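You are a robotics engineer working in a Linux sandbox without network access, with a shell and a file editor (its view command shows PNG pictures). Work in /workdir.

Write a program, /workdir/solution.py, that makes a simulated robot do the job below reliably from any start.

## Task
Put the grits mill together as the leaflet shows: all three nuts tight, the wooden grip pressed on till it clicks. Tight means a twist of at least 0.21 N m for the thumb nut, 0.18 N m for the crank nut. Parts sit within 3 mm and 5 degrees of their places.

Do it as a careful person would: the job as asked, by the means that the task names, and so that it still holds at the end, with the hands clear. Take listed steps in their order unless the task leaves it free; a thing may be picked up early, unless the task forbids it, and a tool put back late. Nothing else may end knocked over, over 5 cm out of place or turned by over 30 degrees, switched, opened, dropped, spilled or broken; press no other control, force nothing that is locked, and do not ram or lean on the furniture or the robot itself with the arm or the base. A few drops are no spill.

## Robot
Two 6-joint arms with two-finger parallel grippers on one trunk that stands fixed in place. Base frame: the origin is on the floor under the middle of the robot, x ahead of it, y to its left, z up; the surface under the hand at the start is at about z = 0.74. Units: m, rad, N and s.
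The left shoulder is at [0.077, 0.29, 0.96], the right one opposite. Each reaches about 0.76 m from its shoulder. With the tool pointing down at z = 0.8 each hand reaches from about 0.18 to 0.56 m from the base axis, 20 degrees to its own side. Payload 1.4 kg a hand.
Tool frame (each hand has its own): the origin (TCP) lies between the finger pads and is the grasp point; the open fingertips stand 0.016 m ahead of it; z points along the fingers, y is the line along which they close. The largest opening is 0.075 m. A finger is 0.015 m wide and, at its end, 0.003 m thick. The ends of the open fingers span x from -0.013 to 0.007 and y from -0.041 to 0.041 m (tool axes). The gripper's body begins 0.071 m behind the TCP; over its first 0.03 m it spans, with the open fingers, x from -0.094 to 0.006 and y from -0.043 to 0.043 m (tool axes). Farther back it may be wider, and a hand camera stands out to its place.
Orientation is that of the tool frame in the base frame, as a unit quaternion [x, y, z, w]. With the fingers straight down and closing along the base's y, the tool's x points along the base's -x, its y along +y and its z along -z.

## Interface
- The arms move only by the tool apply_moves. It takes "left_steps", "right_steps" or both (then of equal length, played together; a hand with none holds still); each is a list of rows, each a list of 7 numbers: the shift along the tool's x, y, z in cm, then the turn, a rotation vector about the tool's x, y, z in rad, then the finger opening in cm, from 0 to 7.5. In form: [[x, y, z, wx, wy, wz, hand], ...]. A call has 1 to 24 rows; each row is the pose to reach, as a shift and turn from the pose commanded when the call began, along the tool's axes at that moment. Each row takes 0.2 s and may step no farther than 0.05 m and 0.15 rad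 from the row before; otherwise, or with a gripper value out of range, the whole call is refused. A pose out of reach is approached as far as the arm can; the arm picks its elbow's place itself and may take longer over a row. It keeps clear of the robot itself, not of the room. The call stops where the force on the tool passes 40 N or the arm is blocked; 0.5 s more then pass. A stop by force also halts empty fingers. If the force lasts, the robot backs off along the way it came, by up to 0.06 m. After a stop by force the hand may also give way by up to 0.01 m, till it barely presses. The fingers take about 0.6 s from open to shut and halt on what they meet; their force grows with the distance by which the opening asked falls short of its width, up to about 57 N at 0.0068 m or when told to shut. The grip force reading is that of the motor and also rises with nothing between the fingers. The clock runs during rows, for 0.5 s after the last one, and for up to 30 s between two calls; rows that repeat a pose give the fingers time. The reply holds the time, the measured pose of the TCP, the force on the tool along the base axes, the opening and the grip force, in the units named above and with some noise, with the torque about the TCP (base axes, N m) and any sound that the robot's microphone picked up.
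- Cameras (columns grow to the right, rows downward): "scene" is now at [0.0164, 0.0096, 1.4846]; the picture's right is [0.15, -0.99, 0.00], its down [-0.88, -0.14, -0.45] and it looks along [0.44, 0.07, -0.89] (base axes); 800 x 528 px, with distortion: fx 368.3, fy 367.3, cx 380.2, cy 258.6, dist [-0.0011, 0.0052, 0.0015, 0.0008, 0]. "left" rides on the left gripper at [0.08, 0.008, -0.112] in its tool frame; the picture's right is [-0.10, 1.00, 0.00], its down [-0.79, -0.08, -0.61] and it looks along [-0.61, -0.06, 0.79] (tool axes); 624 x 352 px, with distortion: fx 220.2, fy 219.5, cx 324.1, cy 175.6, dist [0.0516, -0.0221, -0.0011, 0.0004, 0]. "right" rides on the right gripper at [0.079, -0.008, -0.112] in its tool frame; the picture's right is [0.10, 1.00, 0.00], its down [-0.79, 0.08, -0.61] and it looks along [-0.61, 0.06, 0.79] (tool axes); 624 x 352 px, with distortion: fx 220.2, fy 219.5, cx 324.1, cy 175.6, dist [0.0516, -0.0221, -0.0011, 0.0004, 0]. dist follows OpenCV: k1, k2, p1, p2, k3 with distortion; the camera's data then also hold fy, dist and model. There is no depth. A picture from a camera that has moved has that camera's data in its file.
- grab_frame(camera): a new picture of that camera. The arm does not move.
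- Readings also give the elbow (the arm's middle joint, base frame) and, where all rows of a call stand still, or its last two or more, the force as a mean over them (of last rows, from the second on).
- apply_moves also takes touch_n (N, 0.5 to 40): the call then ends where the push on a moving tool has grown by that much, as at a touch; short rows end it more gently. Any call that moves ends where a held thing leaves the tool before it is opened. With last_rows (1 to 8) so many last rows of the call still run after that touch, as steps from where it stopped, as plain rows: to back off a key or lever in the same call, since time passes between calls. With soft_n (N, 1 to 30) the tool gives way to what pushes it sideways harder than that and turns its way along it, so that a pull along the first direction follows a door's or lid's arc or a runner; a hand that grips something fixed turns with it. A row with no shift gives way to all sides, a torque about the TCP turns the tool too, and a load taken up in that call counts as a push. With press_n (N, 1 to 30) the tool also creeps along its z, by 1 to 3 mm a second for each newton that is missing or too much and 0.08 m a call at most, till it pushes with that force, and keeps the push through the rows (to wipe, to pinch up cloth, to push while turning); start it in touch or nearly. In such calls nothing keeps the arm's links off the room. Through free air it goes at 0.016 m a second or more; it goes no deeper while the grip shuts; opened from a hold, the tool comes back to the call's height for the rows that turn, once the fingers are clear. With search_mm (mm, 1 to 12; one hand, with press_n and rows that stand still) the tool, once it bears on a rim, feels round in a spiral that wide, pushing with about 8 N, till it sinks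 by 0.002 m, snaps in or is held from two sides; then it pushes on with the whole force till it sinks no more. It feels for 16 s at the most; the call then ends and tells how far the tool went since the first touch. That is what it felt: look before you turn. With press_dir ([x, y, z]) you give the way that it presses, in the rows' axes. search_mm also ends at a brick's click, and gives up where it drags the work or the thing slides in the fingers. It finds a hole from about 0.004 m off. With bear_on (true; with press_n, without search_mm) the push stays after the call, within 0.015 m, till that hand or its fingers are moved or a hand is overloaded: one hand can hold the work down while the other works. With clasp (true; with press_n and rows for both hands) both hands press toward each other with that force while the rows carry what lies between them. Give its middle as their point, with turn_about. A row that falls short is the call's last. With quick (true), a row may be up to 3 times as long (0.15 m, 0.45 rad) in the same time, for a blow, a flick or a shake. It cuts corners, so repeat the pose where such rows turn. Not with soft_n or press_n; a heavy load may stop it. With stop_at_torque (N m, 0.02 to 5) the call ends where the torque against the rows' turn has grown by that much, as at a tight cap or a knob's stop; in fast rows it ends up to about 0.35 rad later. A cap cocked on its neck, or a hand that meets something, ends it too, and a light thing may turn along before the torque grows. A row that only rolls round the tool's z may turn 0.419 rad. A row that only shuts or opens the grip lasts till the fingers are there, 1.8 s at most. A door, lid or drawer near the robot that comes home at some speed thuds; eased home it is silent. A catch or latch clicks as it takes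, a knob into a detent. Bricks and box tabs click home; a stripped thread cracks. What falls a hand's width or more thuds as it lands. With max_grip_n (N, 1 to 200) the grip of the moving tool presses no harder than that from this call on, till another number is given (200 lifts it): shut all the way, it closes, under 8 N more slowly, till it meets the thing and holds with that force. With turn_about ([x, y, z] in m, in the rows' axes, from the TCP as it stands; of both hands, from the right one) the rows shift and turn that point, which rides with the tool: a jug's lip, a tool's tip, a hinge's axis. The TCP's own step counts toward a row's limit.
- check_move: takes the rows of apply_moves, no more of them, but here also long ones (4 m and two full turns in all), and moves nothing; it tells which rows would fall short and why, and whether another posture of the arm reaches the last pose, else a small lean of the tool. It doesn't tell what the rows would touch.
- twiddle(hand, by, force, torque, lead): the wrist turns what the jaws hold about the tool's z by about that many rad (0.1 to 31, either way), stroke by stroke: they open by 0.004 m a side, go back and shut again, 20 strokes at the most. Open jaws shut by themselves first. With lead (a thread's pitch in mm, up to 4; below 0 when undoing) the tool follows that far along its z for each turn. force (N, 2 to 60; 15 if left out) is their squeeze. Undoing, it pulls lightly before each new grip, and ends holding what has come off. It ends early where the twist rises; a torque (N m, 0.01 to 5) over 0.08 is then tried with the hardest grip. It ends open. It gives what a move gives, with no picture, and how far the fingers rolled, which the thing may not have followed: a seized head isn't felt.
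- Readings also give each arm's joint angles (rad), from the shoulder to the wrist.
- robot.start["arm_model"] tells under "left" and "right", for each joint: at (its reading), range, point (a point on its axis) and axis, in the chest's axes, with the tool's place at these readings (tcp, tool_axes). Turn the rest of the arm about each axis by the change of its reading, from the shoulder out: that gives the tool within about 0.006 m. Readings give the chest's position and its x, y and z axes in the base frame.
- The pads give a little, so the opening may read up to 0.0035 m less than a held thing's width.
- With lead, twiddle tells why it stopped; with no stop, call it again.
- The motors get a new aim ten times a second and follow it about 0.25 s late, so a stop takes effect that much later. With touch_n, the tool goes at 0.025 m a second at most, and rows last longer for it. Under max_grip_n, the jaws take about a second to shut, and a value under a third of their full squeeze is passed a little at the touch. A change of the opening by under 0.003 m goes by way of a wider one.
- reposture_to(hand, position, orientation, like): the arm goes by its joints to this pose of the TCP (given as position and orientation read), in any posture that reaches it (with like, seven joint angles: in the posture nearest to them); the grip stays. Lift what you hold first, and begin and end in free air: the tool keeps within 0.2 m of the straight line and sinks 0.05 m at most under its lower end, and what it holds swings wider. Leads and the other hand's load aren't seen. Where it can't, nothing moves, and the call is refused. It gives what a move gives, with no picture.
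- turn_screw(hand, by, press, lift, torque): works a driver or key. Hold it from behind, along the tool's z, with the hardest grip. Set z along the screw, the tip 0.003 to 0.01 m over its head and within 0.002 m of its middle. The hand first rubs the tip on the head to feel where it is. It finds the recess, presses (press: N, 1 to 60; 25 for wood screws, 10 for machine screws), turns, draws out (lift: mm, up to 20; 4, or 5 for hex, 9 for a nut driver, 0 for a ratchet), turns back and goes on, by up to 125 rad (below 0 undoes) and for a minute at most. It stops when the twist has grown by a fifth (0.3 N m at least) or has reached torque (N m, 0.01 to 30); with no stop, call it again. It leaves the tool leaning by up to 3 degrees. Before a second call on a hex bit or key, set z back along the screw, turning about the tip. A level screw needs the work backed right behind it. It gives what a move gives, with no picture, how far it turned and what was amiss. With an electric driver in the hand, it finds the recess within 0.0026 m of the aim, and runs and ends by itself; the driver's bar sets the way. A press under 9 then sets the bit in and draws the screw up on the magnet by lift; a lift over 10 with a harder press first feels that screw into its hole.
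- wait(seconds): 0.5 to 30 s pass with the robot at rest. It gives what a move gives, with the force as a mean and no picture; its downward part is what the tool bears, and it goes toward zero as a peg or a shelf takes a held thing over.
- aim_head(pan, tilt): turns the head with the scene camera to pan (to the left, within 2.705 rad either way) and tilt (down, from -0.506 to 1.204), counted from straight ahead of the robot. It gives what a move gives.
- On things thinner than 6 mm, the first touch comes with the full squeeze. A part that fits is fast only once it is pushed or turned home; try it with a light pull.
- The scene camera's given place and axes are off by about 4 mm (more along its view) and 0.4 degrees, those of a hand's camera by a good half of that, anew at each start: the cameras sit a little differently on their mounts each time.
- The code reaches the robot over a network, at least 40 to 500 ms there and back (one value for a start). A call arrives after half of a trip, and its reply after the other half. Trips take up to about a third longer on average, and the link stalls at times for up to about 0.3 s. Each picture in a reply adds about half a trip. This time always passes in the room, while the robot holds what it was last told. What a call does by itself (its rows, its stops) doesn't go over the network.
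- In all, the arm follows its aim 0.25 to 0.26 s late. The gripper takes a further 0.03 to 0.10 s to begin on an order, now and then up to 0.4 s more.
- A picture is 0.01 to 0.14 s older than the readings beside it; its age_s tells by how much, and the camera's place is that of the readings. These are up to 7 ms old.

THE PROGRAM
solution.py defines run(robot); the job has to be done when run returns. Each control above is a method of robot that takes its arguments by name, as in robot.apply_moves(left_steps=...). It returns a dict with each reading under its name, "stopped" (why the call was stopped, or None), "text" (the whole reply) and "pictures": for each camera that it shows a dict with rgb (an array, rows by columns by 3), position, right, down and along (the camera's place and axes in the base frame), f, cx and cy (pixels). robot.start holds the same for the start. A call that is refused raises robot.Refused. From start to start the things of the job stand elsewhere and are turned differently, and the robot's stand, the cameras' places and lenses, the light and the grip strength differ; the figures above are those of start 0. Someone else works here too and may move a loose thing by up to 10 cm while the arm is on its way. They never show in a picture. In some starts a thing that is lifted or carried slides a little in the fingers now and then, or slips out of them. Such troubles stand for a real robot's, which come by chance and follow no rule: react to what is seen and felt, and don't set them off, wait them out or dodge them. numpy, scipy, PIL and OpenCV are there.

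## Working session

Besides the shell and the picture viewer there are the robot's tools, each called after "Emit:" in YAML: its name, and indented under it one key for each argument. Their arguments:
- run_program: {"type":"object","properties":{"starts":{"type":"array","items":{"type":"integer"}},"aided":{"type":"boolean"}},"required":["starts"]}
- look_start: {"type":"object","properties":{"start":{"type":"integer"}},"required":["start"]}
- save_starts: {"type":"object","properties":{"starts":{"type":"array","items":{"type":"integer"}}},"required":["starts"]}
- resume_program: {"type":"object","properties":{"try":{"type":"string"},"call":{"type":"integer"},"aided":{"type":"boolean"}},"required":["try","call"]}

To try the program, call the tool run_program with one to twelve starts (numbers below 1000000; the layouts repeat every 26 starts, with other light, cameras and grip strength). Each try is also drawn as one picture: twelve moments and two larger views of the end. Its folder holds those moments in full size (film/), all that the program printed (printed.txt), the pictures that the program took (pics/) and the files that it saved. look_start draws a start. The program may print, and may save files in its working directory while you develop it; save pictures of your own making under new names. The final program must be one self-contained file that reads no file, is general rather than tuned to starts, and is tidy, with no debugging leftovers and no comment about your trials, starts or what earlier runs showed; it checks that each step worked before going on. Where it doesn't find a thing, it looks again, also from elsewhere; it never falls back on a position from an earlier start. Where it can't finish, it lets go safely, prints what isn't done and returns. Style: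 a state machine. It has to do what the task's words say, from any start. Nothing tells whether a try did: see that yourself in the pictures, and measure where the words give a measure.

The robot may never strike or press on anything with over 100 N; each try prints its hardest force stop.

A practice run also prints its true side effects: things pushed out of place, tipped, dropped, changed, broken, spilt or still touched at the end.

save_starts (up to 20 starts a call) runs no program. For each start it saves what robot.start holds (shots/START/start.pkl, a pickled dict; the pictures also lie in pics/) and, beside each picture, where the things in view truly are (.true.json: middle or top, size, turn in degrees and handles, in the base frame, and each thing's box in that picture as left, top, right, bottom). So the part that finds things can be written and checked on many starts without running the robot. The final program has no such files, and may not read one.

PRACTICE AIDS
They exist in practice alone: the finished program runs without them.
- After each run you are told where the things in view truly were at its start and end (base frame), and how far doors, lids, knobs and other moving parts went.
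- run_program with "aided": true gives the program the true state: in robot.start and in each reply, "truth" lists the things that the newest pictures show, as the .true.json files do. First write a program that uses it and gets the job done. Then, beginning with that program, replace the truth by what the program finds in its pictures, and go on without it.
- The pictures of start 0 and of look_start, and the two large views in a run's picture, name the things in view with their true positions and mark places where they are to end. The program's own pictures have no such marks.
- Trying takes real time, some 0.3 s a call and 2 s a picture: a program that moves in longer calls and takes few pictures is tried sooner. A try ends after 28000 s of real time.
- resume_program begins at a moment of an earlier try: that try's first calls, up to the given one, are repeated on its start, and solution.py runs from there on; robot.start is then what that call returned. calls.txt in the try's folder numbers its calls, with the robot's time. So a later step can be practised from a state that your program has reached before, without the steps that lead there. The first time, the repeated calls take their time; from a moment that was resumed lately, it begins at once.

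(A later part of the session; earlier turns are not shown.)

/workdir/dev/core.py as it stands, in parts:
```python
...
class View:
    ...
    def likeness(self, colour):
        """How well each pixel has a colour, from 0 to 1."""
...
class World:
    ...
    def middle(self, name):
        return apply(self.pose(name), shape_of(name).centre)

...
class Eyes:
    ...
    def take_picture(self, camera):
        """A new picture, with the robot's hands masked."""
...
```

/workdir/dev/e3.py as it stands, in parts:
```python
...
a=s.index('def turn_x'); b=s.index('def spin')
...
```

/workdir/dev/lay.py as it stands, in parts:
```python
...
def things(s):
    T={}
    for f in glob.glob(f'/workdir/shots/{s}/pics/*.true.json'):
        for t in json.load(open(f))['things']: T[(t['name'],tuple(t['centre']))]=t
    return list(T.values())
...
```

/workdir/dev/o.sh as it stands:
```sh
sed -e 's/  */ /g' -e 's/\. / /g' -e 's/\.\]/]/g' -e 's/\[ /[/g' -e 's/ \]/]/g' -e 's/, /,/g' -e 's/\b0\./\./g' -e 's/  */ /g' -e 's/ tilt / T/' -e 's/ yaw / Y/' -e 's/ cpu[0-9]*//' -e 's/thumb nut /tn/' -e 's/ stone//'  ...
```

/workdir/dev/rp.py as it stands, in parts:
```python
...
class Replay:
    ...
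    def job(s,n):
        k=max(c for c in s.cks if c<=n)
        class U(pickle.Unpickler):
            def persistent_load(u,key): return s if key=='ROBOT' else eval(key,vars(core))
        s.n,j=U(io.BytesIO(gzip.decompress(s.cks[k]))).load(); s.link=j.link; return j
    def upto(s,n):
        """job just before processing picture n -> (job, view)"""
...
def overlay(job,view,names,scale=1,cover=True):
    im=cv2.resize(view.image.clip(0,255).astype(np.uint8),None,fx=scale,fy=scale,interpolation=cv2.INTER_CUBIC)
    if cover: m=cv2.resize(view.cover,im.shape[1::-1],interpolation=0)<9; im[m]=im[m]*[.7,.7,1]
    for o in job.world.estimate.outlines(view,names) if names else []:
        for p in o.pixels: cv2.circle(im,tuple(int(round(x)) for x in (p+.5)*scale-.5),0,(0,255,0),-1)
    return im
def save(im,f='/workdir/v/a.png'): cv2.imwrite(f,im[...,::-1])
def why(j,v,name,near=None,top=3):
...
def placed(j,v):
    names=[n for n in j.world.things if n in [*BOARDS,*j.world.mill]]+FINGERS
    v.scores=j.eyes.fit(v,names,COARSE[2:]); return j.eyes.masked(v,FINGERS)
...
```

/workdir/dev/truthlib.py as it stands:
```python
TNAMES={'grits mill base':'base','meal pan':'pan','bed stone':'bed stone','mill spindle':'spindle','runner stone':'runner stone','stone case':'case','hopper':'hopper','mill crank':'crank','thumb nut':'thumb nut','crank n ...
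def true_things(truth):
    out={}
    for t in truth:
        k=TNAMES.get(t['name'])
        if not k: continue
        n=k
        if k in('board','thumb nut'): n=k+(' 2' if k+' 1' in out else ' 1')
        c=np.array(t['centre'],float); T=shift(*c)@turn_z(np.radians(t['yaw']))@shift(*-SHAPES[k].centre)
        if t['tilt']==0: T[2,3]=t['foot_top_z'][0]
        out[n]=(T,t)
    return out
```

Emit:
run_program:
  starts: [209,210,212,214,216,217,219,220,223,224,226,228]
  aided: true

```text
start 209: the program ran to its end; ended at 1803 s after 879 calls; force stops 0; side effects: none; picture: runs/025_start209/film.png
truly, at the start (base frame, m): grits mill base middle [0.472, -0.068, 0.789], turned 162.0 degrees; meal pan middle [0.48, 0.333, 0.761], turned -118.0 degrees; bed stone middle [0.428, 0.117, 0.757], turned 15.0 degrees; mill spindle middle [0.431, 0.211, 0.821], turned -95.0 degrees; runner stone middle [0.243, 0.192, 0.769], turned 171.0 degrees; stone case middle [0.509, -0.35, 0.779], turned 0.0 degrees; hopper middle [0.343, -0.391, 0.777], turned 34.0 degrees; mill crank middle [0.262, -0.095, 0.754], turned -20.0 degrees; thumb nut middle [0.354, -0.292, 0.757], turned -33.0 degrees; thumb nut middle [0.228, -0.368, 0.747], turned 150.0 degrees; crank nut middle [0.341, -0.485, 0.748], turned -23.0 degrees; crank grip middle [0.325, -0.162, 0.76], turned -176.0 degrees; white board middle [0.395, -0.305, 0.745], turned -90.0 degrees; white board middle [0.369, 0.298, 0.76], turned -95.0 degrees
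truly, at the end (base frame, m): grits mill base middle [0.398, -0.067, 0.789], turned 161.0 degrees; meal pan middle [0.399, -0.067, 0.765], turned -148.0 degrees; mill spindle middle [0.398, -0.067, 0.832], turned 101.0 degrees; runner stone middle [0.398, -0.068, 0.813], turned -19.0 degrees; stone case middle [0.399, -0.067, 0.809], turned -19.0 degrees; hopper middle [0.398, -0.067, 0.853], turned 91.0 degrees; mill crank middle [0.388, -0.027, 0.899], turned 104.0 degrees; thumb nut middle [0.325, -0.041, 0.835], turned -27.0 degrees; thumb nut middle [0.472, -0.093, 0.835], turned 73.0 degrees; crank nut middle [0.398, -0.066, 0.904], turned -67.0 degrees; crank grip middle [0.377, 0.016, 0.914], turned -162.0 degrees; white board middle [0.369, 0.298, 0.76], turned -95.0 degrees; white board middle [0.395, -0.305, 0.745], turned -90.0 degrees
t1803 The mill is together.

start 210: the program ran to its end; ended at 1733 s after 839 calls; force stops 0; side effects: none; picture: runs/025_start210/film.png
truly, at the start (base frame, m): grits mill base middle [0.486, -0.007, 0.789], turned 108.0 degrees; meal pan middle [0.462, 0.404, 0.761], turned 22.0 degrees; bed stone middle [0.24, 0.364, 0.765], turned -48.0 degrees; mill spindle middle [0.499, 0.245, 0.821], turned -79.0 degrees; runner stone middle [0.265, 0.218, 0.767], turned 69.0 degrees; stone case middle [0.558, -0.354, 0.778], turned -23.0 degrees; hopper middle [0.277, -0.048, 0.767], turned -104.0 degrees; mill crank middle [0.29, -0.163, 0.764], turned -31.0 degrees; thumb nut middle [0.202, -0.384, 0.747], turned 45.0 degrees; thumb nut middle [0.277, -0.356, 0.757], turned -29.0 degrees; crank nut middle [0.368, -0.376, 0.758], turned 127.0 degrees; crank grip middle [0.494, -0.224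, 0.77], turned 157.0 degrees; white board middle [0.405, -0.287, 0.745], turned -94.0 degrees; white board middle [0.416, 0.311, 0.76], turned -79.0 degrees
truly, at the end (base frame, m): grits mill base middle [0.363, 0.042, 0.789], turned 107.0 degrees; meal pan middle [0.363, 0.042, 0.765], turned -52.0 degrees; mill spindle middle [0.362, 0.042, 0.832], turned -113.0 degrees; runner stone middle [0.362, 0.042, 0.813], turned 7.0 degrees; stone case middle [0.363, 0.043, 0.809], turned 107.0 degrees; hopper middle [0.364, 0.043, 0.853], turned -106.0 degrees; mill crank middle [0.321, 0.034, 0.899], turned -171.0 degrees; thumb nut middle [0.386, -0.032, 0.835], turned 5.0 degrees; thumb nut middle [0.34, 0.117, 0.835], turned 90.0 degrees; crank nut middle [0.361, 0.041, 0.904], turned 179.0 degrees; crank grip middle [0.277, 0.027, 0.914], turned -161.0 degrees; white board middle [0.405, -0.287, 0.745], turned -94.0 degrees; white board middle [0.416, 0.311, 0.76], turned -79.0 degrees
t1733 base: the right arm stopped: stopped in row 1 (right hand): the held t | The mill is together.

start 212: the program ran to its end; ended at 1681 s after 779 calls; force stops 0; side effects: none; picture: runs/025_start212/film.png
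truly, at the start (base frame, m): grits mill base middle [0.46, 0.167, 0.789], turned 3.0 degrees; meal pan middle [0.585, 0.45, 0.761], turned -53.0 degrees; bed stone middle [0.377, 0.574, 0.764], turned -103.0 degrees; mill spindle middle [0.494, 0.331, 0.821], turned -98.0 degrees; runner stone middle [0.4, 0.43, 0.769], turned -151.0 degrees; stone case middle [0.586, -0.203, 0.779], turned -78.0 degrees; hopper middle [0.412, -0.076, 0.777], turned -100.0 degrees; mill crank middle [0.448, -0.239, 0.764], turned -117.0 degrees; thumb nut middle [0.323, 0.081, 0.747], turned -83.0 degrees; thumb nut middle [0.37, 0.013, 0.747], turned -158.0 degrees; crank nut middle [0.374, -0.369, 0.748], turned 115.0 degrees; crank grip middle [0.308, -0.355, 0.752], turned -19.0 degrees; white board middle [0.435, 0.42, 0.76], turned -98.0 degrees; white board middle [0.449, -0.198, 0.745], turned -90.0 degrees
truly, at the end (base frame, m): grits mill base middle [0.394, 0.089, 0.789], turned 4.0 degrees; meal pan middle [0.395, 0.089, 0.765], turned -122.0 degrees; mill spindle middle [0.393, 0.088, 0.832], turned -138.0 degrees; runner stone middle [0.394, 0.089, 0.813], turned 162.0 degrees; stone case middle [0.394, 0.088, 0.809], turned 4.0 degrees; hopper middle [0.394, 0.089, 0.853], turned -50.0 degrees; mill crank middle [0.362, 0.06, 0.898], turned -136.0 degrees; thumb nut middle [0.316, 0.083, 0.835], turned -109.0 degrees; thumb nut middle [0.472, 0.094, 0.835], turned -170.0 degrees; crank nut middle [0.392, 0.088, 0.904], turned 168.0 degrees; crank grip middle [0.33, 0.03, 0.914], turned 90.0 degrees; white board middle [0.435, 0.42, 0.76], turned -98.0 degrees
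t1680 The mill is together.

start 214: the program ran to its end; ended at 1354 s after 538 calls; force stops 0; side effects: none; picture: runs/025_start214/film.png
truly, at the start (base frame, m): grits mill base middle [0.398, 0.07, 0.789], turned -130.0 degrees; meal pan middle [0.532, 0.441, 0.76], turned -60.0 degrees; bed stone middle [0.292, 0.496, 0.767], turned -173.0 degrees; mill spindle middle [0.444, 0.298, 0.821], turned -90.0 degrees; runner stone middle [0.292, 0.317, 0.769], turned -90.0 degrees; stone case middle [0.447, -0.201, 0.779], turned 85.0 degrees; hopper middle [0.21, -0.098, 0.767], turned -103.0 degrees; mill crank middle [0.275, -0.44, 0.754], turned 122.0 degrees; thumb nut middle [0.342, -0.089, 0.747], turned 11.0 degrees; thumb nut middle [0.297, -0.261, 0.757], turned 177.0 degrees; crank nut middle [0.273, -0.361, 0.758], turned 163.0 degrees; crank grip middle [0.406, -0.402, 0.752], turned 176.0 degrees; white board middle [0.345, -0.255, 0.745], turned -90.0 degrees; white board middle [0.375, 0.378, 0.76], turned -90.0 degrees
truly, at the end (base frame, m): grits mill base middle [0.398, 0.07, 0.789], turned -130.0 degrees; meal pan middle [0.399, 0.07, 0.765], turned -68.0 degrees; mill spindle middle [0.398, 0.069, 0.832], turned -108.0 degrees; runner stone middle [0.398, 0.069, 0.813], turned -165.0 degrees; stone case middle [0.398, 0.07, 0.809], turned 49.0 degrees; hopper middle [0.398, 0.071, 0.853], turned -83.0 degrees; mill crank middle [0.275, -0.44, 0.754], turned 122.0 degrees; thumb nut middle [0.448, 0.13, 0.835], turned 40.0 degrees; thumb nut middle [0.348, 0.01, 0.835], turned 166.0 degrees; crank nut middle [0.273, -0.361, 0.758], turned 163.0 degrees; crank grip middle [0.406, -0.402, 0.752], turned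 176.0 degrees; white board middle [0.375, 0.378, 0.76], turned -90.0 degrees; white board middle [0.345, -0.255, 0.745], turned -90.0 degrees
t1354 crank: no hand has room to move the crank | crank: no hand has room to move the crank | crank: no hand has room to move the crank | crank: no hand has room to move the crank | crank: no hand has room to move the crank | crank: no hand has room to move the crank | crank: no hand has room to move the crank | Not done: crank, crank nut, grip

start 216: the program ran to its end; ended at 1785 s after 822 calls; force stops 0; side effects: none; picture: runs/025_start216/film.png
truly, at the start (base frame, m): grits mill base middle [0.6, 0.067, 0.789], turned -69.0 degrees; meal pan middle [0.637, 0.446, 0.76], turned -141.0 degrees; bed stone middle [0.448, 0.429, 0.767], turned 145.0 degrees; mill spindle middle [0.546, 0.287, 0.821], turned -96.0 degrees; runner stone middle [0.389, 0.29, 0.769], turned 119.0 degrees; stone case middle [0.68, -0.305, 0.775], turned 13.0 degrees; hopper middle [0.4, 0.049, 0.767], turned 11.0 degrees; mill crank middle [0.384, -0.205, 0.764], turned -7.0 degrees; thumb nut middle [0.519, -0.19, 0.757], turned 54.0 degrees; thumb nut middle [0.338, -0.341, 0.752], turned -40.0 degrees; crank nut middle [0.517, -0.119, 0.758], turned 68.0 degrees; crank grip middle [0.368, -0.049, 0.76], turned -94.0 degrees; white board middle [0.484, 0.374, 0.76], turned -96.0 degrees; white board middle [0.509, -0.238, 0.745], turned -98.0 degrees
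truly, at the end (base frame, m): grits mill base middle [0.409, 0.06, 0.789], turned -67.0 degrees; meal pan middle [0.409, 0.059, 0.765], turned -180.0 degrees; bed stone middle [0.409, 0.06, 0.791], turned 116.0 degrees; mill spindle middle [0.408, 0.06, 0.832], turned 72.0 degrees; runner stone middle [0.409, 0.06, 0.813], turned -48.0 degrees; stone case middle [0.409, 0.06, 0.809], turned 113.0 degrees; hopper middle [0.41, 0.06, 0.853], turned 6.0 degrees; mill crank middle [0.397, 0.02, 0.899], turned -106.0 degrees; thumb nut middle [0.439, -0.012, 0.835], turned 101.0 degrees; thumb nut middle [0.379, 0.131, 0.835], turned 85.0 degrees; crank nut middle [0.408, 0.059, 0.904], turned -44.0 degrees; crank grip middle [0.384, -0.022, 0.915], turned -96.0 degrees; white board middle [0.484, 0.374, 0.76], turned -96.0 degrees
t1785 The mill is together.

start 217: the program ran to its end; ended at 2046 s after 873 calls; force stops 0; side effects: none; picture: runs/025_start217/film.png
truly, at the start (base frame, m): grits mill base middle [0.574, 0.024, 0.789], turned -117.0 degrees; meal pan middle [0.561, 0.426, 0.761], turned -82.0 degrees; bed stone middle [0.383, 0.403, 0.767], turned -173.0 degrees; runner stone middle [0.466, 0.24, 0.769], turned -145.0 degrees; stone case middle [0.62, -0.239, 0.779], turned -115.0 degrees; hopper middle [0.369, 0.081, 0.767], turned -164.0 degrees; mill crank middle [0.494, -0.41, 0.76], turned 138.0 degrees; thumb nut middle [0.464, -0.269, 0.757], turned 24.0 degrees; thumb nut middle [0.403, -0.274, 0.757], turned -95.0 degrees; crank nut middle [0.404, -0.068, 0.748], turned -7.0 degrees; crank grip middle [0.413, -0.397, 0.76], turned -128.0 degrees; white board middle [0.496, 0.339, 0.76], turned -86.0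 degrees; white board middle [0.495, -0.255, 0.745], turned -90.0 degrees
truly, at the end (base frame, m): grits mill base middle [0.387, 0.075, 0.789], turned -120.0 degrees; meal pan middle [0.387, 0.075, 0.765], turned -127.0 degrees; mill spindle middle [0.387, 0.075, 0.832], turned -119.0 degrees; runner stone middle [0.387, 0.075, 0.813], turned -179.0 degrees; stone case middle [0.387, 0.075, 0.809], turned -121.0 degrees; hopper middle [0.387, 0.075, 0.853], turned -159.0 degrees; mill crank middle [0.368, 0.037, 0.899], turned -117.0 degrees; thumb nut middle [0.348, 0.007, 0.835], turned 77.0 degrees; thumb nut middle [0.426, 0.142, 0.835], turned -57.0 degrees; crank nut middle [0.386, 0.074, 0.904], turned -54.0 degrees; crank grip middle [0.349, -0.002, 0.914], turned -148.0 degrees
t2046 pan: the left arm stopped: stopped in row 7 (left hand): the held thin | pan: the left arm stopped: stopped in row 8 (left hand): the held thin | pan: the pan is not where it was | pan: the left arm stopped: stopped in row 8 (left hand): the held thin | grip: the right arm stopped: stopped in row 9 (right hand): the held t | The mill is together.

start 219: the program ran to its end; ended at 2278 s after 882 calls; force stops 0; side effects: none; picture: runs/025_start219/film.png
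truly, at the start (base frame, m): grits mill base middle [0.399, 0.052, 0.789], turned -85.0 degrees; meal pan middle [0.507, 0.36, 0.761], turned -68.0 degrees; bed stone middle [0.359, 0.47, 0.765], turned -9.0 degrees; mill spindle middle [0.449, 0.249, 0.821], turned -92.0 degrees; runner stone middle [0.224, 0.245, 0.769], turned -41.0 degrees; stone case middle [0.442, -0.305, 0.779], turned -85.0 degrees; hopper middle [0.23, -0.001, 0.767], turned 117.0 degrees; mill crank middle [0.374, -0.123, 0.763], turned -60.0 degrees; thumb nut middle [0.203, 0.131, 0.747], turned 108.0 degrees; thumb nut middle [0.521, -0.112, 0.747], turned 160.0 degrees; crank grip middle [0.228, -0.287, 0.77], turned -113.0 degrees; white board middle [0.345, -0.255, 0.745], turned -90.0 degrees; white board middle [0.381, 0.331, 0.76], turned -92.0 degrees; leaflet middle [0.684, 0.037, 0.873], turned -97.0 degrees
truly, at the end (base frame, m): grits mill base middle [0.399, 0.052, 0.789], turned -85.0 degrees; meal pan middle [0.4, 0.052, 0.765], turned -136.0 degrees; mill spindle middle [0.398, 0.052, 0.832], turned -162.0 degrees; runner stone middle [0.399, 0.053, 0.813], turned -162.0 degrees; stone case middle [0.4, 0.053, 0.809], turned -85.0 degrees; hopper middle [0.4, 0.052, 0.853], turned 170.0 degrees; mill crank middle [0.359, 0.039, 0.899], turned -159.0 degrees; thumb nut middle [0.405, -0.026, 0.835], turned 171.0 degrees; thumb nut middle [0.392, 0.13, 0.835], turned 162.0 degrees; crank nut middle [0.397, 0.053, 0.904], turned -60.0 degrees; crank grip middle [0.318, 0.023, 0.915], turned -35.0 degrees; white board middle [0.382, 0.331, 0.76], turned -92.0 degrees; white board middle [0.345, -0.255, 0.745], turned -90.0 degrees
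t2278 crank nut: the fingers met something | crank nut: the fingers met something | crank nut: the fingers do not have it | crank nut: the fingers do not have it | crank nut: no grasp brings the crank nut on | crank nut: no grasp brings the crank nut on | The mill is together.

start 220: the program ran to its end; ended at 1802 s after 775 calls; force stops 0; side effects: none; picture: runs/025_start220/film.png
truly, at the start (base frame, m): grits mill base middle [0.408, -0.045, 0.789], turned 178.0 degrees; meal pan middle [0.652, 0.285, 0.758], turned 96.0 degrees; bed stone middle [0.37, 0.429, 0.764], turned 169.0 degrees; mill spindle middle [0.54, 0.189, 0.821], turned -95.0 degrees; runner stone middle [0.339, 0.211, 0.769], turned -98.0 degrees; stone case middle [0.614, -0.395, 0.779], turned 82.0 degrees; hopper middle [0.588, -0.034, 0.767], turned -28.0 degrees; mill crank middle [0.421, -0.182, 0.754], turned -174.0 degrees; thumb nut middle [0.329, -0.236, 0.754], turned 86.0 degrees; thumb nut middle [0.393, -0.531, 0.747], turned 153.0 degrees; crank nut middle [0.338, -0.494, 0.748], turned 138.0 degrees; crank grip middle [0.457, -0.364, 0.77], turned 102.0 degrees; white board middle [0.477, 0.275, 0.76], turned -95.0 degrees; white board middle [0.498, -0.364, 0.745], turned -94.0 degrees
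truly, at the end (base frame, m): grits mill base middle [0.409, -0.045, 0.789], turned 178.0 degrees; meal pan middle [0.409, -0.045, 0.765], turned 37.0 degrees; mill spindle middle [0.407, -0.045, 0.832], turned 123.0 degrees; runner stone middle [0.408, -0.045, 0.813], turned 123.0 degrees; stone case middle [0.408, -0.045, 0.809], turned 178.0 degrees; hopper middle [0.408, -0.045, 0.853], turned -34.0 degrees; mill crank middle [0.382, -0.012, 0.899], turned 126.0 degrees; thumb nut middle [0.331, -0.043, 0.835], turned -101.0 degrees; thumb nut middle [0.487, -0.047, 0.835], turned -109.0 degrees; crank nut middle [0.406, -0.045, 0.904], turned 165.0 degrees; crank grip middle [0.356, 0.024, 0.914], turned 163.0 degrees; white board middle [0.498, -0.364, 0.745], turned -94.0 degrees; white board middle [0.477, 0.275, 0.76], turned -95.0 degrees
t1802 The mill is together.

start 223: the program ran to its end; ended at 1238 s after 529 calls; force stops 0; side effects: none; picture: runs/025_start223/film.png
truly, at the start (base frame, m): grits mill base middle [0.399, 0.16, 0.789], turned 172.0 degrees; meal pan middle [0.588, 0.474, 0.761], turned -76.0 degrees; bed stone middle [0.386, 0.521, 0.767], turned -164.0 degrees; mill spindle middle [0.563, 0.372, 0.821], turned -79.0 degrees; runner stone middle [0.629, 0.296, 0.764], turned 63.0 degrees; stone case middle [0.586, -0.147, 0.779], turned 105.0 degrees; hopper middle [0.427, -0.316, 0.767], turned 4.0 degrees; mill crank middle [0.632, 0.124, 0.754], turned 33.0 degrees; thumb nut middle [0.434, -0.011, 0.749], turned -73.0 degrees; thumb nut middle [0.306, -0.18, 0.751], turned -124.0 degrees; crank nut middle [0.573, 0.051, 0.748], turned -156.0 degrees; crank grip middle [0.375, -0.138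, 0.77], turned -175.0 degrees; white board middle [0.464, -0.146, 0.745], turned -85.0 degrees; white board middle [0.479, 0.437, 0.76], turned -79.0 degrees
truly, at the end (base frame, m): grits mill base middle [0.392, 0.112, 0.789], turned 172.0 degrees; meal pan middle [0.393, 0.112, 0.765], turned -141.0 degrees; mill spindle middle [0.392, 0.111, 0.831], turned -111.0 degrees; runner stone middle [0.392, 0.111, 0.813], turned 69.0 degrees; stone case middle [0.391, 0.112, 0.809], turned 172.0 degrees; hopper middle [0.391, 0.112, 0.853], turned 73.0 degrees; mill crank middle [0.642, 0.076, 0.751], turned -7.0 degrees; thumb nut middle [0.315, 0.122, 0.835], turned -128.0 degrees; thumb nut middle [0.469, 0.101, 0.835], turned -21.0 degrees; crank nut middle [0.56, 0.017, 0.748], turned -140.0 degrees; crank grip middle [0.375, -0.138, 0.77], turned -175.0 degrees; white board middle [0.479, 0.437, 0.76], turned -79.0 degrees
t1238 crank: the left arm stopped: stopped in row 10 (left hand): the held t | crank: no hand has room to move the crank | crank: no hand has room to move the crank | crank: no hand has room to move the crank | crank: no hand has room to move the crank | crank: no hand has room to move the crank | crank: no hand has room to move the crank | Not done: crank, crank nut, grip

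start 224: the program ran to its end; ended at 2104 s after 912 calls; force stops 0; side effects: none; picture: runs/025_start224/film.png
truly, at the start (base frame, m): grits mill base middle [0.494, -0.062, 0.789], turned 57.0 degrees; meal pan middle [0.488, 0.349, 0.761], turned 21.0 degrees; bed stone middle [0.313, 0.383, 0.767], turned 74.0 degrees; mill spindle middle [0.45, 0.173, 0.821], turned -97.0 degrees; runner stone middle [0.232, 0.043, 0.759], turned 57.0 degrees; stone case middle [0.507, -0.448, 0.779], turned 57.0 degrees; hopper middle [0.29, -0.154, 0.767], turned 45.0 degrees; mill crank middle [0.251, -0.364, 0.764], turned 129.0 degrees; thumb nut middle [0.372, -0.495, 0.747], turned 42.0 degrees; thumb nut middle [0.293, -0.502, 0.747], turned -157.0 degrees; crank nut middle [0.199, -0.466, 0.748], turned 7.0 degrees; crank grip middle [0.368, -0.349, 0.77], turned -47.0 degrees; white board middle [0.395, -0.355, 0.745], turned -90.0 degrees; white board middle [0.39, 0.261, 0.76], turned -97.0 degrees
truly, at the end (base frame, m): grits mill base middle [0.386, -0.067, 0.789], turned 55.0 degrees; meal pan middle [0.387, -0.068, 0.765], turned -50.0 degrees; mill spindle middle [0.386, -0.067, 0.832], turned 9.0 degrees; runner stone middle [0.386, -0.068, 0.813], turned 69.0 degrees; stone case middle [0.387, -0.067, 0.809], turned 56.0 degrees; hopper middle [0.387, -0.068, 0.853], turned 33.0 degrees; mill crank middle [0.4, -0.028, 0.899], turned 72.0 degrees; thumb nut middle [0.342, -0.132, 0.835], turned 177.0 degrees; thumb nut middle [0.43, -0.003, 0.835], turned -87.0 degrees; crank nut middle [0.387, -0.067, 0.904], turned -19.0 degrees; crank grip middle [0.414, 0.014, 0.914], turned 13.0 degrees; white board middle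 [0.395, -0.355, 0.745], turned -90.0 degrees; white board middle [0.39, 0.261, 0.76], turned -97.0 degrees
t2104 pan: the left arm stopped: stopped in row 7 (left hand): the held thin | runner stone: the fingers met something | The mill is together.

start 226: the program ran to its end; ended at 1862 s after 814 calls; force stops 0; side effects: none; picture: runs/025_start226/film.png
truly, at the start (base frame, m): grits mill base middle [0.505, 0.046, 0.789], turned 155.0 degrees; meal pan middle [0.537, 0.447, 0.759], turned -39.0 degrees; bed stone middle [0.359, 0.425, 0.767], turned 161.0 degrees; mill spindle middle [0.521, 0.223, 0.821], turned -96.0 degrees; runner stone middle [0.325, 0.234, 0.769], turned -73.0 degrees; stone case middle [0.575, -0.309, 0.779], turned 90.0 degrees; hopper middle [0.3, 0.08, 0.767], turned 74.0 degrees; mill crank middle [0.408, -0.354, 0.764], turned 89.0 degrees; thumb nut middle [0.268, -0.284, 0.747], turned -38.0 degrees; thumb nut middle [0.426, -0.122, 0.752], turned -18.0 degrees; crank nut middle [0.507, -0.179, 0.758], turned 73.0 degrees; crank grip middle [0.356, -0.098, 0.76], turned 5.0 degrees; white board middle [0.459, 0.31, 0.76], turned -96.0 degrees; white board middle [0.445, -0.255, 0.745], turned -90.0 degrees
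truly, at the end (base frame, m): grits mill base middle [0.389, 0.063, 0.789], turned 157.0 degrees; meal pan middle [0.389, 0.062, 0.765], turned -96.0 degrees; mill spindle middle [0.388, 0.062, 0.832], turned -157.0 degrees; runner stone middle [0.389, 0.063, 0.813], turned -97.0 degrees; stone case middle [0.389, 0.063, 0.809], turned 157.0 degrees; hopper middle [0.389, 0.063, 0.853], turned 101.0 degrees; mill crank middle [0.351, 0.045, 0.899], turned -155.0 degrees; thumb nut middle [0.317, 0.093, 0.835], turned 57.0 degrees; thumb nut middle [0.46, 0.032, 0.835], turned -80.0 degrees; crank nut middle [0.388, 0.063, 0.904], turned 99.0 degrees; crank grip middle [0.311, 0.027, 0.915], turned 29.0 degrees; white board middle [0.445, -0.255, 0.745], turned -90.0 degrees; white board middle [0.459, 0.31, 0.76], turned -96.0 degrees
t1862 case: the right arm stopped: stopped in row 9 (right hand): the held t | crank: the right arm stopped: stopped in row 8 (right hand): the held  | The mill is together.

start 228: the program ran to its end; ended at 1758 s after 839 calls; force stops 0; side effects: none; picture: runs/025_start228/film.png
truly, at the start (base frame, m): grits mill base middle [0.388, 0.13, 0.789], turned 83.0 degrees; meal pan middle [0.466, 0.523, 0.761], turned 2.0 degrees; bed stone middle [0.302, 0.553, 0.765], turned -77.0 degrees; mill spindle middle [0.447, 0.323, 0.821], turned -95.0 degrees; runner stone middle [0.246, 0.354, 0.769], turned 114.0 degrees; stone case middle [0.49, -0.259, 0.779], turned 33.0 degrees; hopper middle [0.291, -0.358, 0.771], turned 45.0 degrees; mill crank middle [0.247, 0.029, 0.754], turned 86.0 degrees; thumb nut middle [0.404, -0.137, 0.757], turned -115.0 degrees; thumb nut middle [0.275, -0.182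, 0.75], turned 67.0 degrees; crank nut middle [0.336, -0.078, 0.758], turned -16.0 degrees; crank grip middle [0.205, -0.095, 0.76], turned 121.0 degrees; white board middle [0.436, -0.183, 0.745], turned -85.0 degrees; white board middle [0.384, 0.409, 0.76], turned -95.0 degrees
truly, at the end (base frame, m): grits mill base middle [0.363, 0.087, 0.789], turned 83.0 degrees; meal pan middle [0.364, 0.087, 0.765], turned -99.0 degrees; mill spindle middle [0.363, 0.087, 0.832], turned -94.0 degrees; runner stone middle [0.363, 0.087, 0.813], turned 26.0 degrees; stone case middle [0.363, 0.087, 0.809], turned 83.0 degrees; hopper middle [0.363, 0.087, 0.853], turned -146.0 degrees; mill crank middle [0.326, 0.067, 0.899], turned -152.0 degrees; thumb nut middle [0.372, 0.165, 0.835], turned -130.0 degrees; thumb nut middle [0.354, 0.01, 0.835], turned 142.0 degrees; crank nut middle [0.362, 0.087, 0.904], turned 36.0 degrees; crank grip middle [0.287, 0.047, 0.914], turned -44.0 degrees; white board middle [0.384, 0.409, 0.76], turned -95.0 degrees; white board middle [0.436, -0.183, 0.745], turned -85.0 degrees
t1758 The mill is together.
```

```bash
cd /workdir/dev; cp -r src src025; ./o.sh 025_start214 150 | grep -E "rec .* crank " | grep -v nut | head; ./o.sh 025_start214 150 | awk '/FIND crank/{f=1} f' | head -14; echo; ./o.sh 025_start223 150 | awk '/FIND crank/{f=1} f' | head -34;  ./o.sh 025_start223 150 | grep -E "rec .* crank " | grep -v nut | tail -5
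```

```text
 rec 7 s crank True e[-89 249 10] T0/0 Y-91/122
 rec 491 r crank False 
 rec 493 r crank True e[-112 72 -1] T103/0 Y-89/122
 rec 498 r crank True e[-109 67 -1] T99/0 Y-89/122
 rec 504 r crank True e[-118 112 -2] T110/0 Y89/122
 rec 510 r crank True e[-119 114 -2] T111/0 Y89/122
 rec 516 r crank True e[-119 110 -3] T111/0 Y89/122
 rec 523 r crank True e[-120 110 -3] T111/0 Y91/122
 rec 530 r crank True e[-119 112 -3] T111/0 Y91/122
 rec 536 r crank True e[-119 106 -4] T111/0 Y91/122
#487 t1192 FIND crank
 look 491 r bae81 e[-85 249 10] T0/0 Y-91/122
 rec 491 r crank False 
#491 t1201 SEARCH crank
 look 493 r bae73 e[-85 249 10] T0/0 Y-91/122
 rec 493 r crank True e[-112 72 -1] T103/0 Y-89/122
#493 t1207 CHOOSE crank
#495 t1217 FIND crank
 look 498 r bae68 e[-112 72 -1] T103/0 Y-89/122
 rec 498 r crank True e[-109 67 -1] T99/0 Y-89/122
#498 t1224 TOPPLE crank
>>> crank: no hand has room to move the crank
#498 t1224 RECOVER crank
 released e[-109 67 -1] T99/0 Y-89/122

#462 t1057 FIND crank
 look 466 l e[6 2 -0] T0/0 Y33/33
 rec 466 l crank True e[4 -0 -0] T0/0 Y33/33
#466 t1066 PICK crank
 plan left .36 True [39.6 11.1 88.7]
 look 468 l bae78 crk78 e[3 1 0] T0/0 Y33/33
 hold crank 11.0 57.0 [-1.2 .1 -.3 8.6 -8 -7.2] e[1 3 0] T0/0 Y33/33
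#473 t1085 INSERT crank
 ! 474 stopped in row 10 (left hand): the held thing left the tool; the commanded pose is now the measured one
>>> crank: the left arm stopped: stopped in row 10 (left hand): the held thing left the tool; the commanded pose is now the measured one
#474 t1088 RECOVER crank
 released e[16 53 5] T4/90 Y23/-7
#477 t1093 CHOOSE crank
 rec 480 s crank True e[3 1 1] T90/90 Y-8/-7
 rec 480 s crank nut True e[4 1 -0] T0/0 Y0/-140
#480 t1100 FIND crank
 look 484 l bae64 cae35 e[-74 -27 1] T90/90 Y-8/-7
 rec 484 l crank True e[3 -0 1] T90/90 Y-7/-7
#484 t1115 FIND crank
 look 486 l e[3 -0 1] T90/90 Y-7/-7
 rec 486 l crank True e[4 1 -1] T90/90 Y-7/-7
#486 t1120 TOPPLE crank
>>> crank: no hand has room to move the crank
#486 t1120 RECOVER crank
 released e[4 1 -1] T90/90 Y-7/-7
#487 t1124 CHOOSE crank
#490 t1133 FIND crank
 look 494 l bae54 e[4 1 -1] T91/90 Y-7/-7
 rec 494 l crank True e[3 1 0] T89/90 Y-7/-7
#494 t1142 TOPPLE crank
>>> crank: no hand has room to move the crank
#494 t1142 RECOVER crank
 released e[3 1 0] T89/90 Y-7/-7
#495 t1146 CHOOSE crank
 rec 494 l crank True e[3 1 0] T89/90 Y-7/-7
 rec 502 l crank True e[3 -0 0] T90/90 Y-7/-7
 rec 510 l crank True e[4 1 -1] T91/90 Y-7/-7
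 rec 518 l crank True e[4 0 -0] T89/90 Y-7/-7
 rec 526 l crank True e[3 -0 0] T90/90 Y-7/-7
```

```bash
cd /workdir/dev; cat > t_r.py <<'E'
from rp import *
r=Replay('025_start214'); ims=[]
j=r.job(min(c for c in r.cks if c>=7)); r.n=6; v=j.eyes.take_picture('scene'); a=overlay(j,v,['crank'],1,True)
j.world.things.remove('crank'); why(j,v,'crank',None,6)
L=np.dstack([(v.likeness('black')*255).astype(np.uint8)]*3)
for n in (493,498):
    j,v=r.upto(n); v=placed(j,v); why(j,v,'crank',j.world.middle('crank') if n==498 else None,5); ims.append(overlay(j,v,['crank'],1,False))
top=np.hstack([a[150:,176:],L[150:,176:]])
save(np.vstack([top,np.hstack(ims)]))
E
OMP_NUM_THREADS=1 python t_r.py 2>&1 | cut -c1-250
```

```text
crank True [ 28 -44  75]T0:1.29 [ 27 -43  75]T0:1.06 [ 28 -43  75]T90:1.03 [ 27 -44  75]T90:0.96 [ 19 -22  76]T0:0.89 [ 18 -23  76]T100:0.88
crank True [ 28 -44  75]T0:1.26 [ 16 -37  75]T100:0.90 [ 29 -43  75]T90:0.88 [ 16 -35  75]T100:0.87 [ 27 -44  75]T90:0.82
crank True [ 17 -37  75]T100:0.88 [ 17 -34  75]T100:0.81 [ 17 -34  76]T100:0.78 [ 17 -33  75]T100:0.74 [ 16 -34  75]T90:0.71
```

View /workdir/v/a.png

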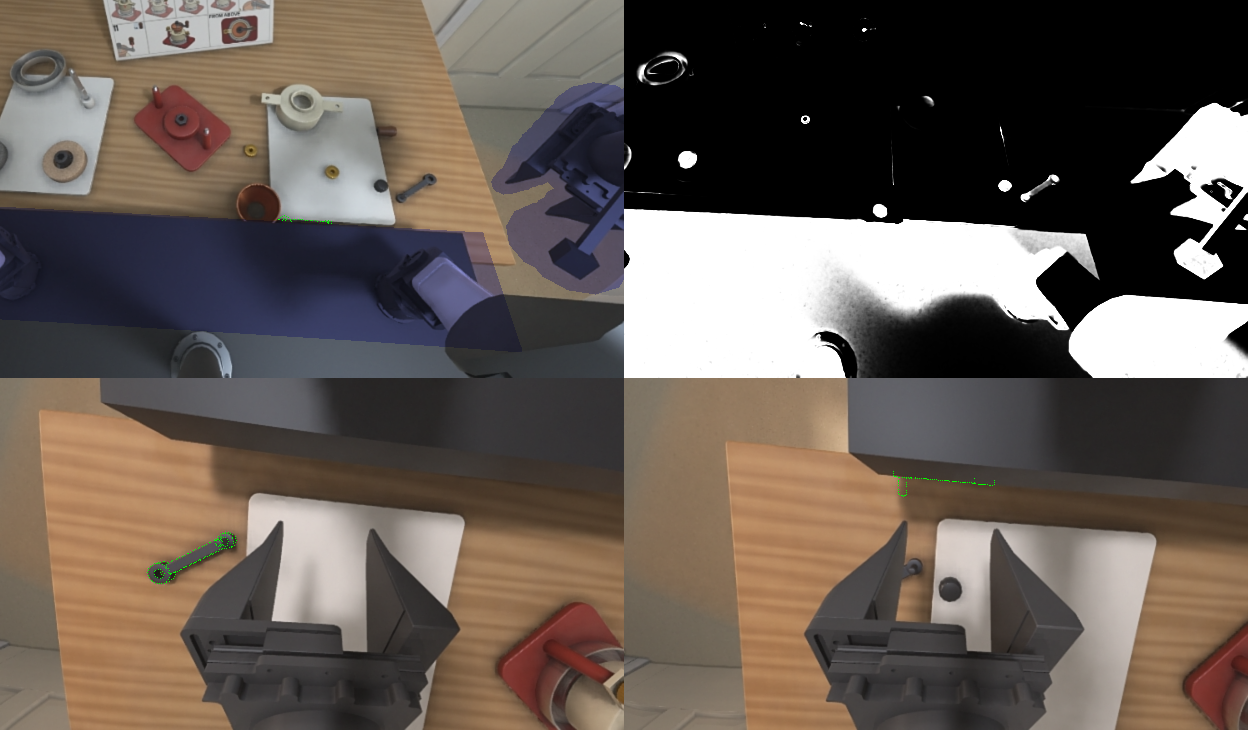

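```bash
cd /workdir/dev; grep -n "def plate" -A8 src/20_shapes.py; grep -n '"crank": Shape' -A5 src/20_shapes.py; sed -n 176,218p src/20_shapes.py | grep -n "rests" ; cat > t_r.py <<'E'
from rp import *
ims=[]
for run,ns in (('025_start214',(498,504)),('025_start219',None)):
    r=Replay(run)
    import re
    if ns is None: ns=[int(m) for m in re.findall(r'rec (\d+) [lr] crank nut True',open(f'/workdir/runs/{run}/out.txt').read())][:2]
    for n in ns:
        j,v=r.upto(n); ims.append(overlay(j,v,[],1,True))
save(np.vstack([np.hstack(ims[:2]),np.hstack(ims[2:])]))
E
OMP_NUM_THREADS=1 python t_r.py 2>&1 | cut -c1-250; ./o.sh 025_start219 130 | awk '/LET_GO crank/{f=1} f&&/^#|>>>|plan|rec|hold|stopped/{print} /INSERT crank nut/{exit}' | grep -v -E "CHOOSE|RECOVER|FIND" | head -60
```

```text
73:def plate(x0, x1, half, corner, z0, z1, hole_x=0.0, hole=0.01):
74-    return [oblong(x0, x1, half, corner, z) for z in (z0, z1)] + [
75-        oblong(hole_x - hole, hole_x + hole, hole, 0.99 * hole, z) for z in (z1, z0)]
76-
77-
78-def finger(sign):
79-    """One finger, with its pad in the plane y = 0."""
80-    levels = [-70.5, -12.7, 0, 14.1]
81-    columns = [-84, -30.2, -18.3, -5.5], [5.3] * 4, [4.3, 0.9, 0, 0], [31.6, 7.6, 5.2, 2.7]
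121:    "crank": Shape("black", [lathe([(5.4, 0), (12, 0), (12, 9.7), (5.4, 9.7)]),
122-                             plate(10, 84, 6, 0.01, 0.7, 9.1, 40),
123-                             lathe([(0, 0), (9, 0), (9, 9.7), (3.8, 9.7), (3.8, 27), (2.8, 28),
124-                                    (0, 28)], x=84)]),
125-    "crank nut": Shape("black", [lathe([(0, 10), (5.2, 10), (5.2, 0), (12.5, 0), (12.5, 12.8),
126-                                        (10.2, 16), (0, 16)])], smooth=True),
11:    rests: tuple = (0.0,)       # the tilts at which it lies still on level ground
25:                    (Hold(shift(z=0.092), 0.012),), 1.5, rests=(PI / 2,), leans=0),
33:                      0.3, tight=0.21, gap=0.014, rests=(0, PI / 2, PI), leans=0.9),
35:                   (Hold(shift(0, 0.0417, 0.052), 0.0026, 2),), 0.7, gap=0.016, rests=(0, 1.05)),
38:                  rests=(0, PI / 2, -PI / 2), leans=0.45, period=2 * PI),
41:                      0.2, tight=0.18, gap=0.014, rests=(0, PI / 2, PI), leans=0.9),
43:                 0.1, rests=(0, 1.5, PI), leans=0),
#587 t1515 LET_GO crank
#590 t1520 CHECK crank
 rec 597 r crank nut True e[-0 -2 1] T7/0 Y-0/-90
#597 t1537 PICK crank nut
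 plan right 1.97 False [32.2 -16.4 75]
>>> crank nut: the fingers met something
 rec 608 r crank nut True e[-0 -2 1] T5/0 Y-0/-90
#608 t1563 PICK crank nut
 plan right 1.67 False [32.2 -16.4 75]
>>> crank nut: the fingers met something
 rec 619 r crank nut True e[-0 -2 1] T6/0 Y-0/-90
#619 t1591 PICK crank nut
 plan right 1.97 False [32.2 -16.4 75]
>>> crank nut: the fingers do not have it
 rec 632 r crank nut True e[-0 -2 1] T6/0 Y-0/-89
#632 t1623 PICK crank nut
 plan right 1.97 False [32.2 -16.4 75]
>>> crank nut: the fingers do not have it
 rec 645 r crank nut True e[0 -2 1] T7/0 Y-1/-89
#645 t1655 PICK crank nut
>>> crank nut: no grasp brings the crank nut on
 rec 651 r crank nut True e[-0 -2 1] T7/0 Y-1/-89
#651 t1671 PICK crank nut
>>> crank nut: no grasp brings the crank nut on
 rec 657 r crank nut True e[-0 -2 1] T7/0 Y-1/-89
#657 t1687 PICK crank nut
 plan right 1.55 False [27.4 -9.2 74]
 hold crank nut 23.900000000000002 60.1 [2.5 .4 -.5 -1.3 3.9 -3.2] e[-0 -4 1] T6/0 Y-1/-89
#663 t1705 SET_DOWN crank nut
 rec 678 l crank nut True e[-1 -1 -0] T0/0 Y-0/-104
#678 t1746 PICK crank nut
 plan left .0 True [39.8 5.1 89.6]
 hold crank nut 24.5 59.9 [-2.9 -.1 -.5 1.2 -10.8 1.5] e[-5 -0 -0] T0/0 Y0/-103
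#684 t1761 INSERT crank nut
```

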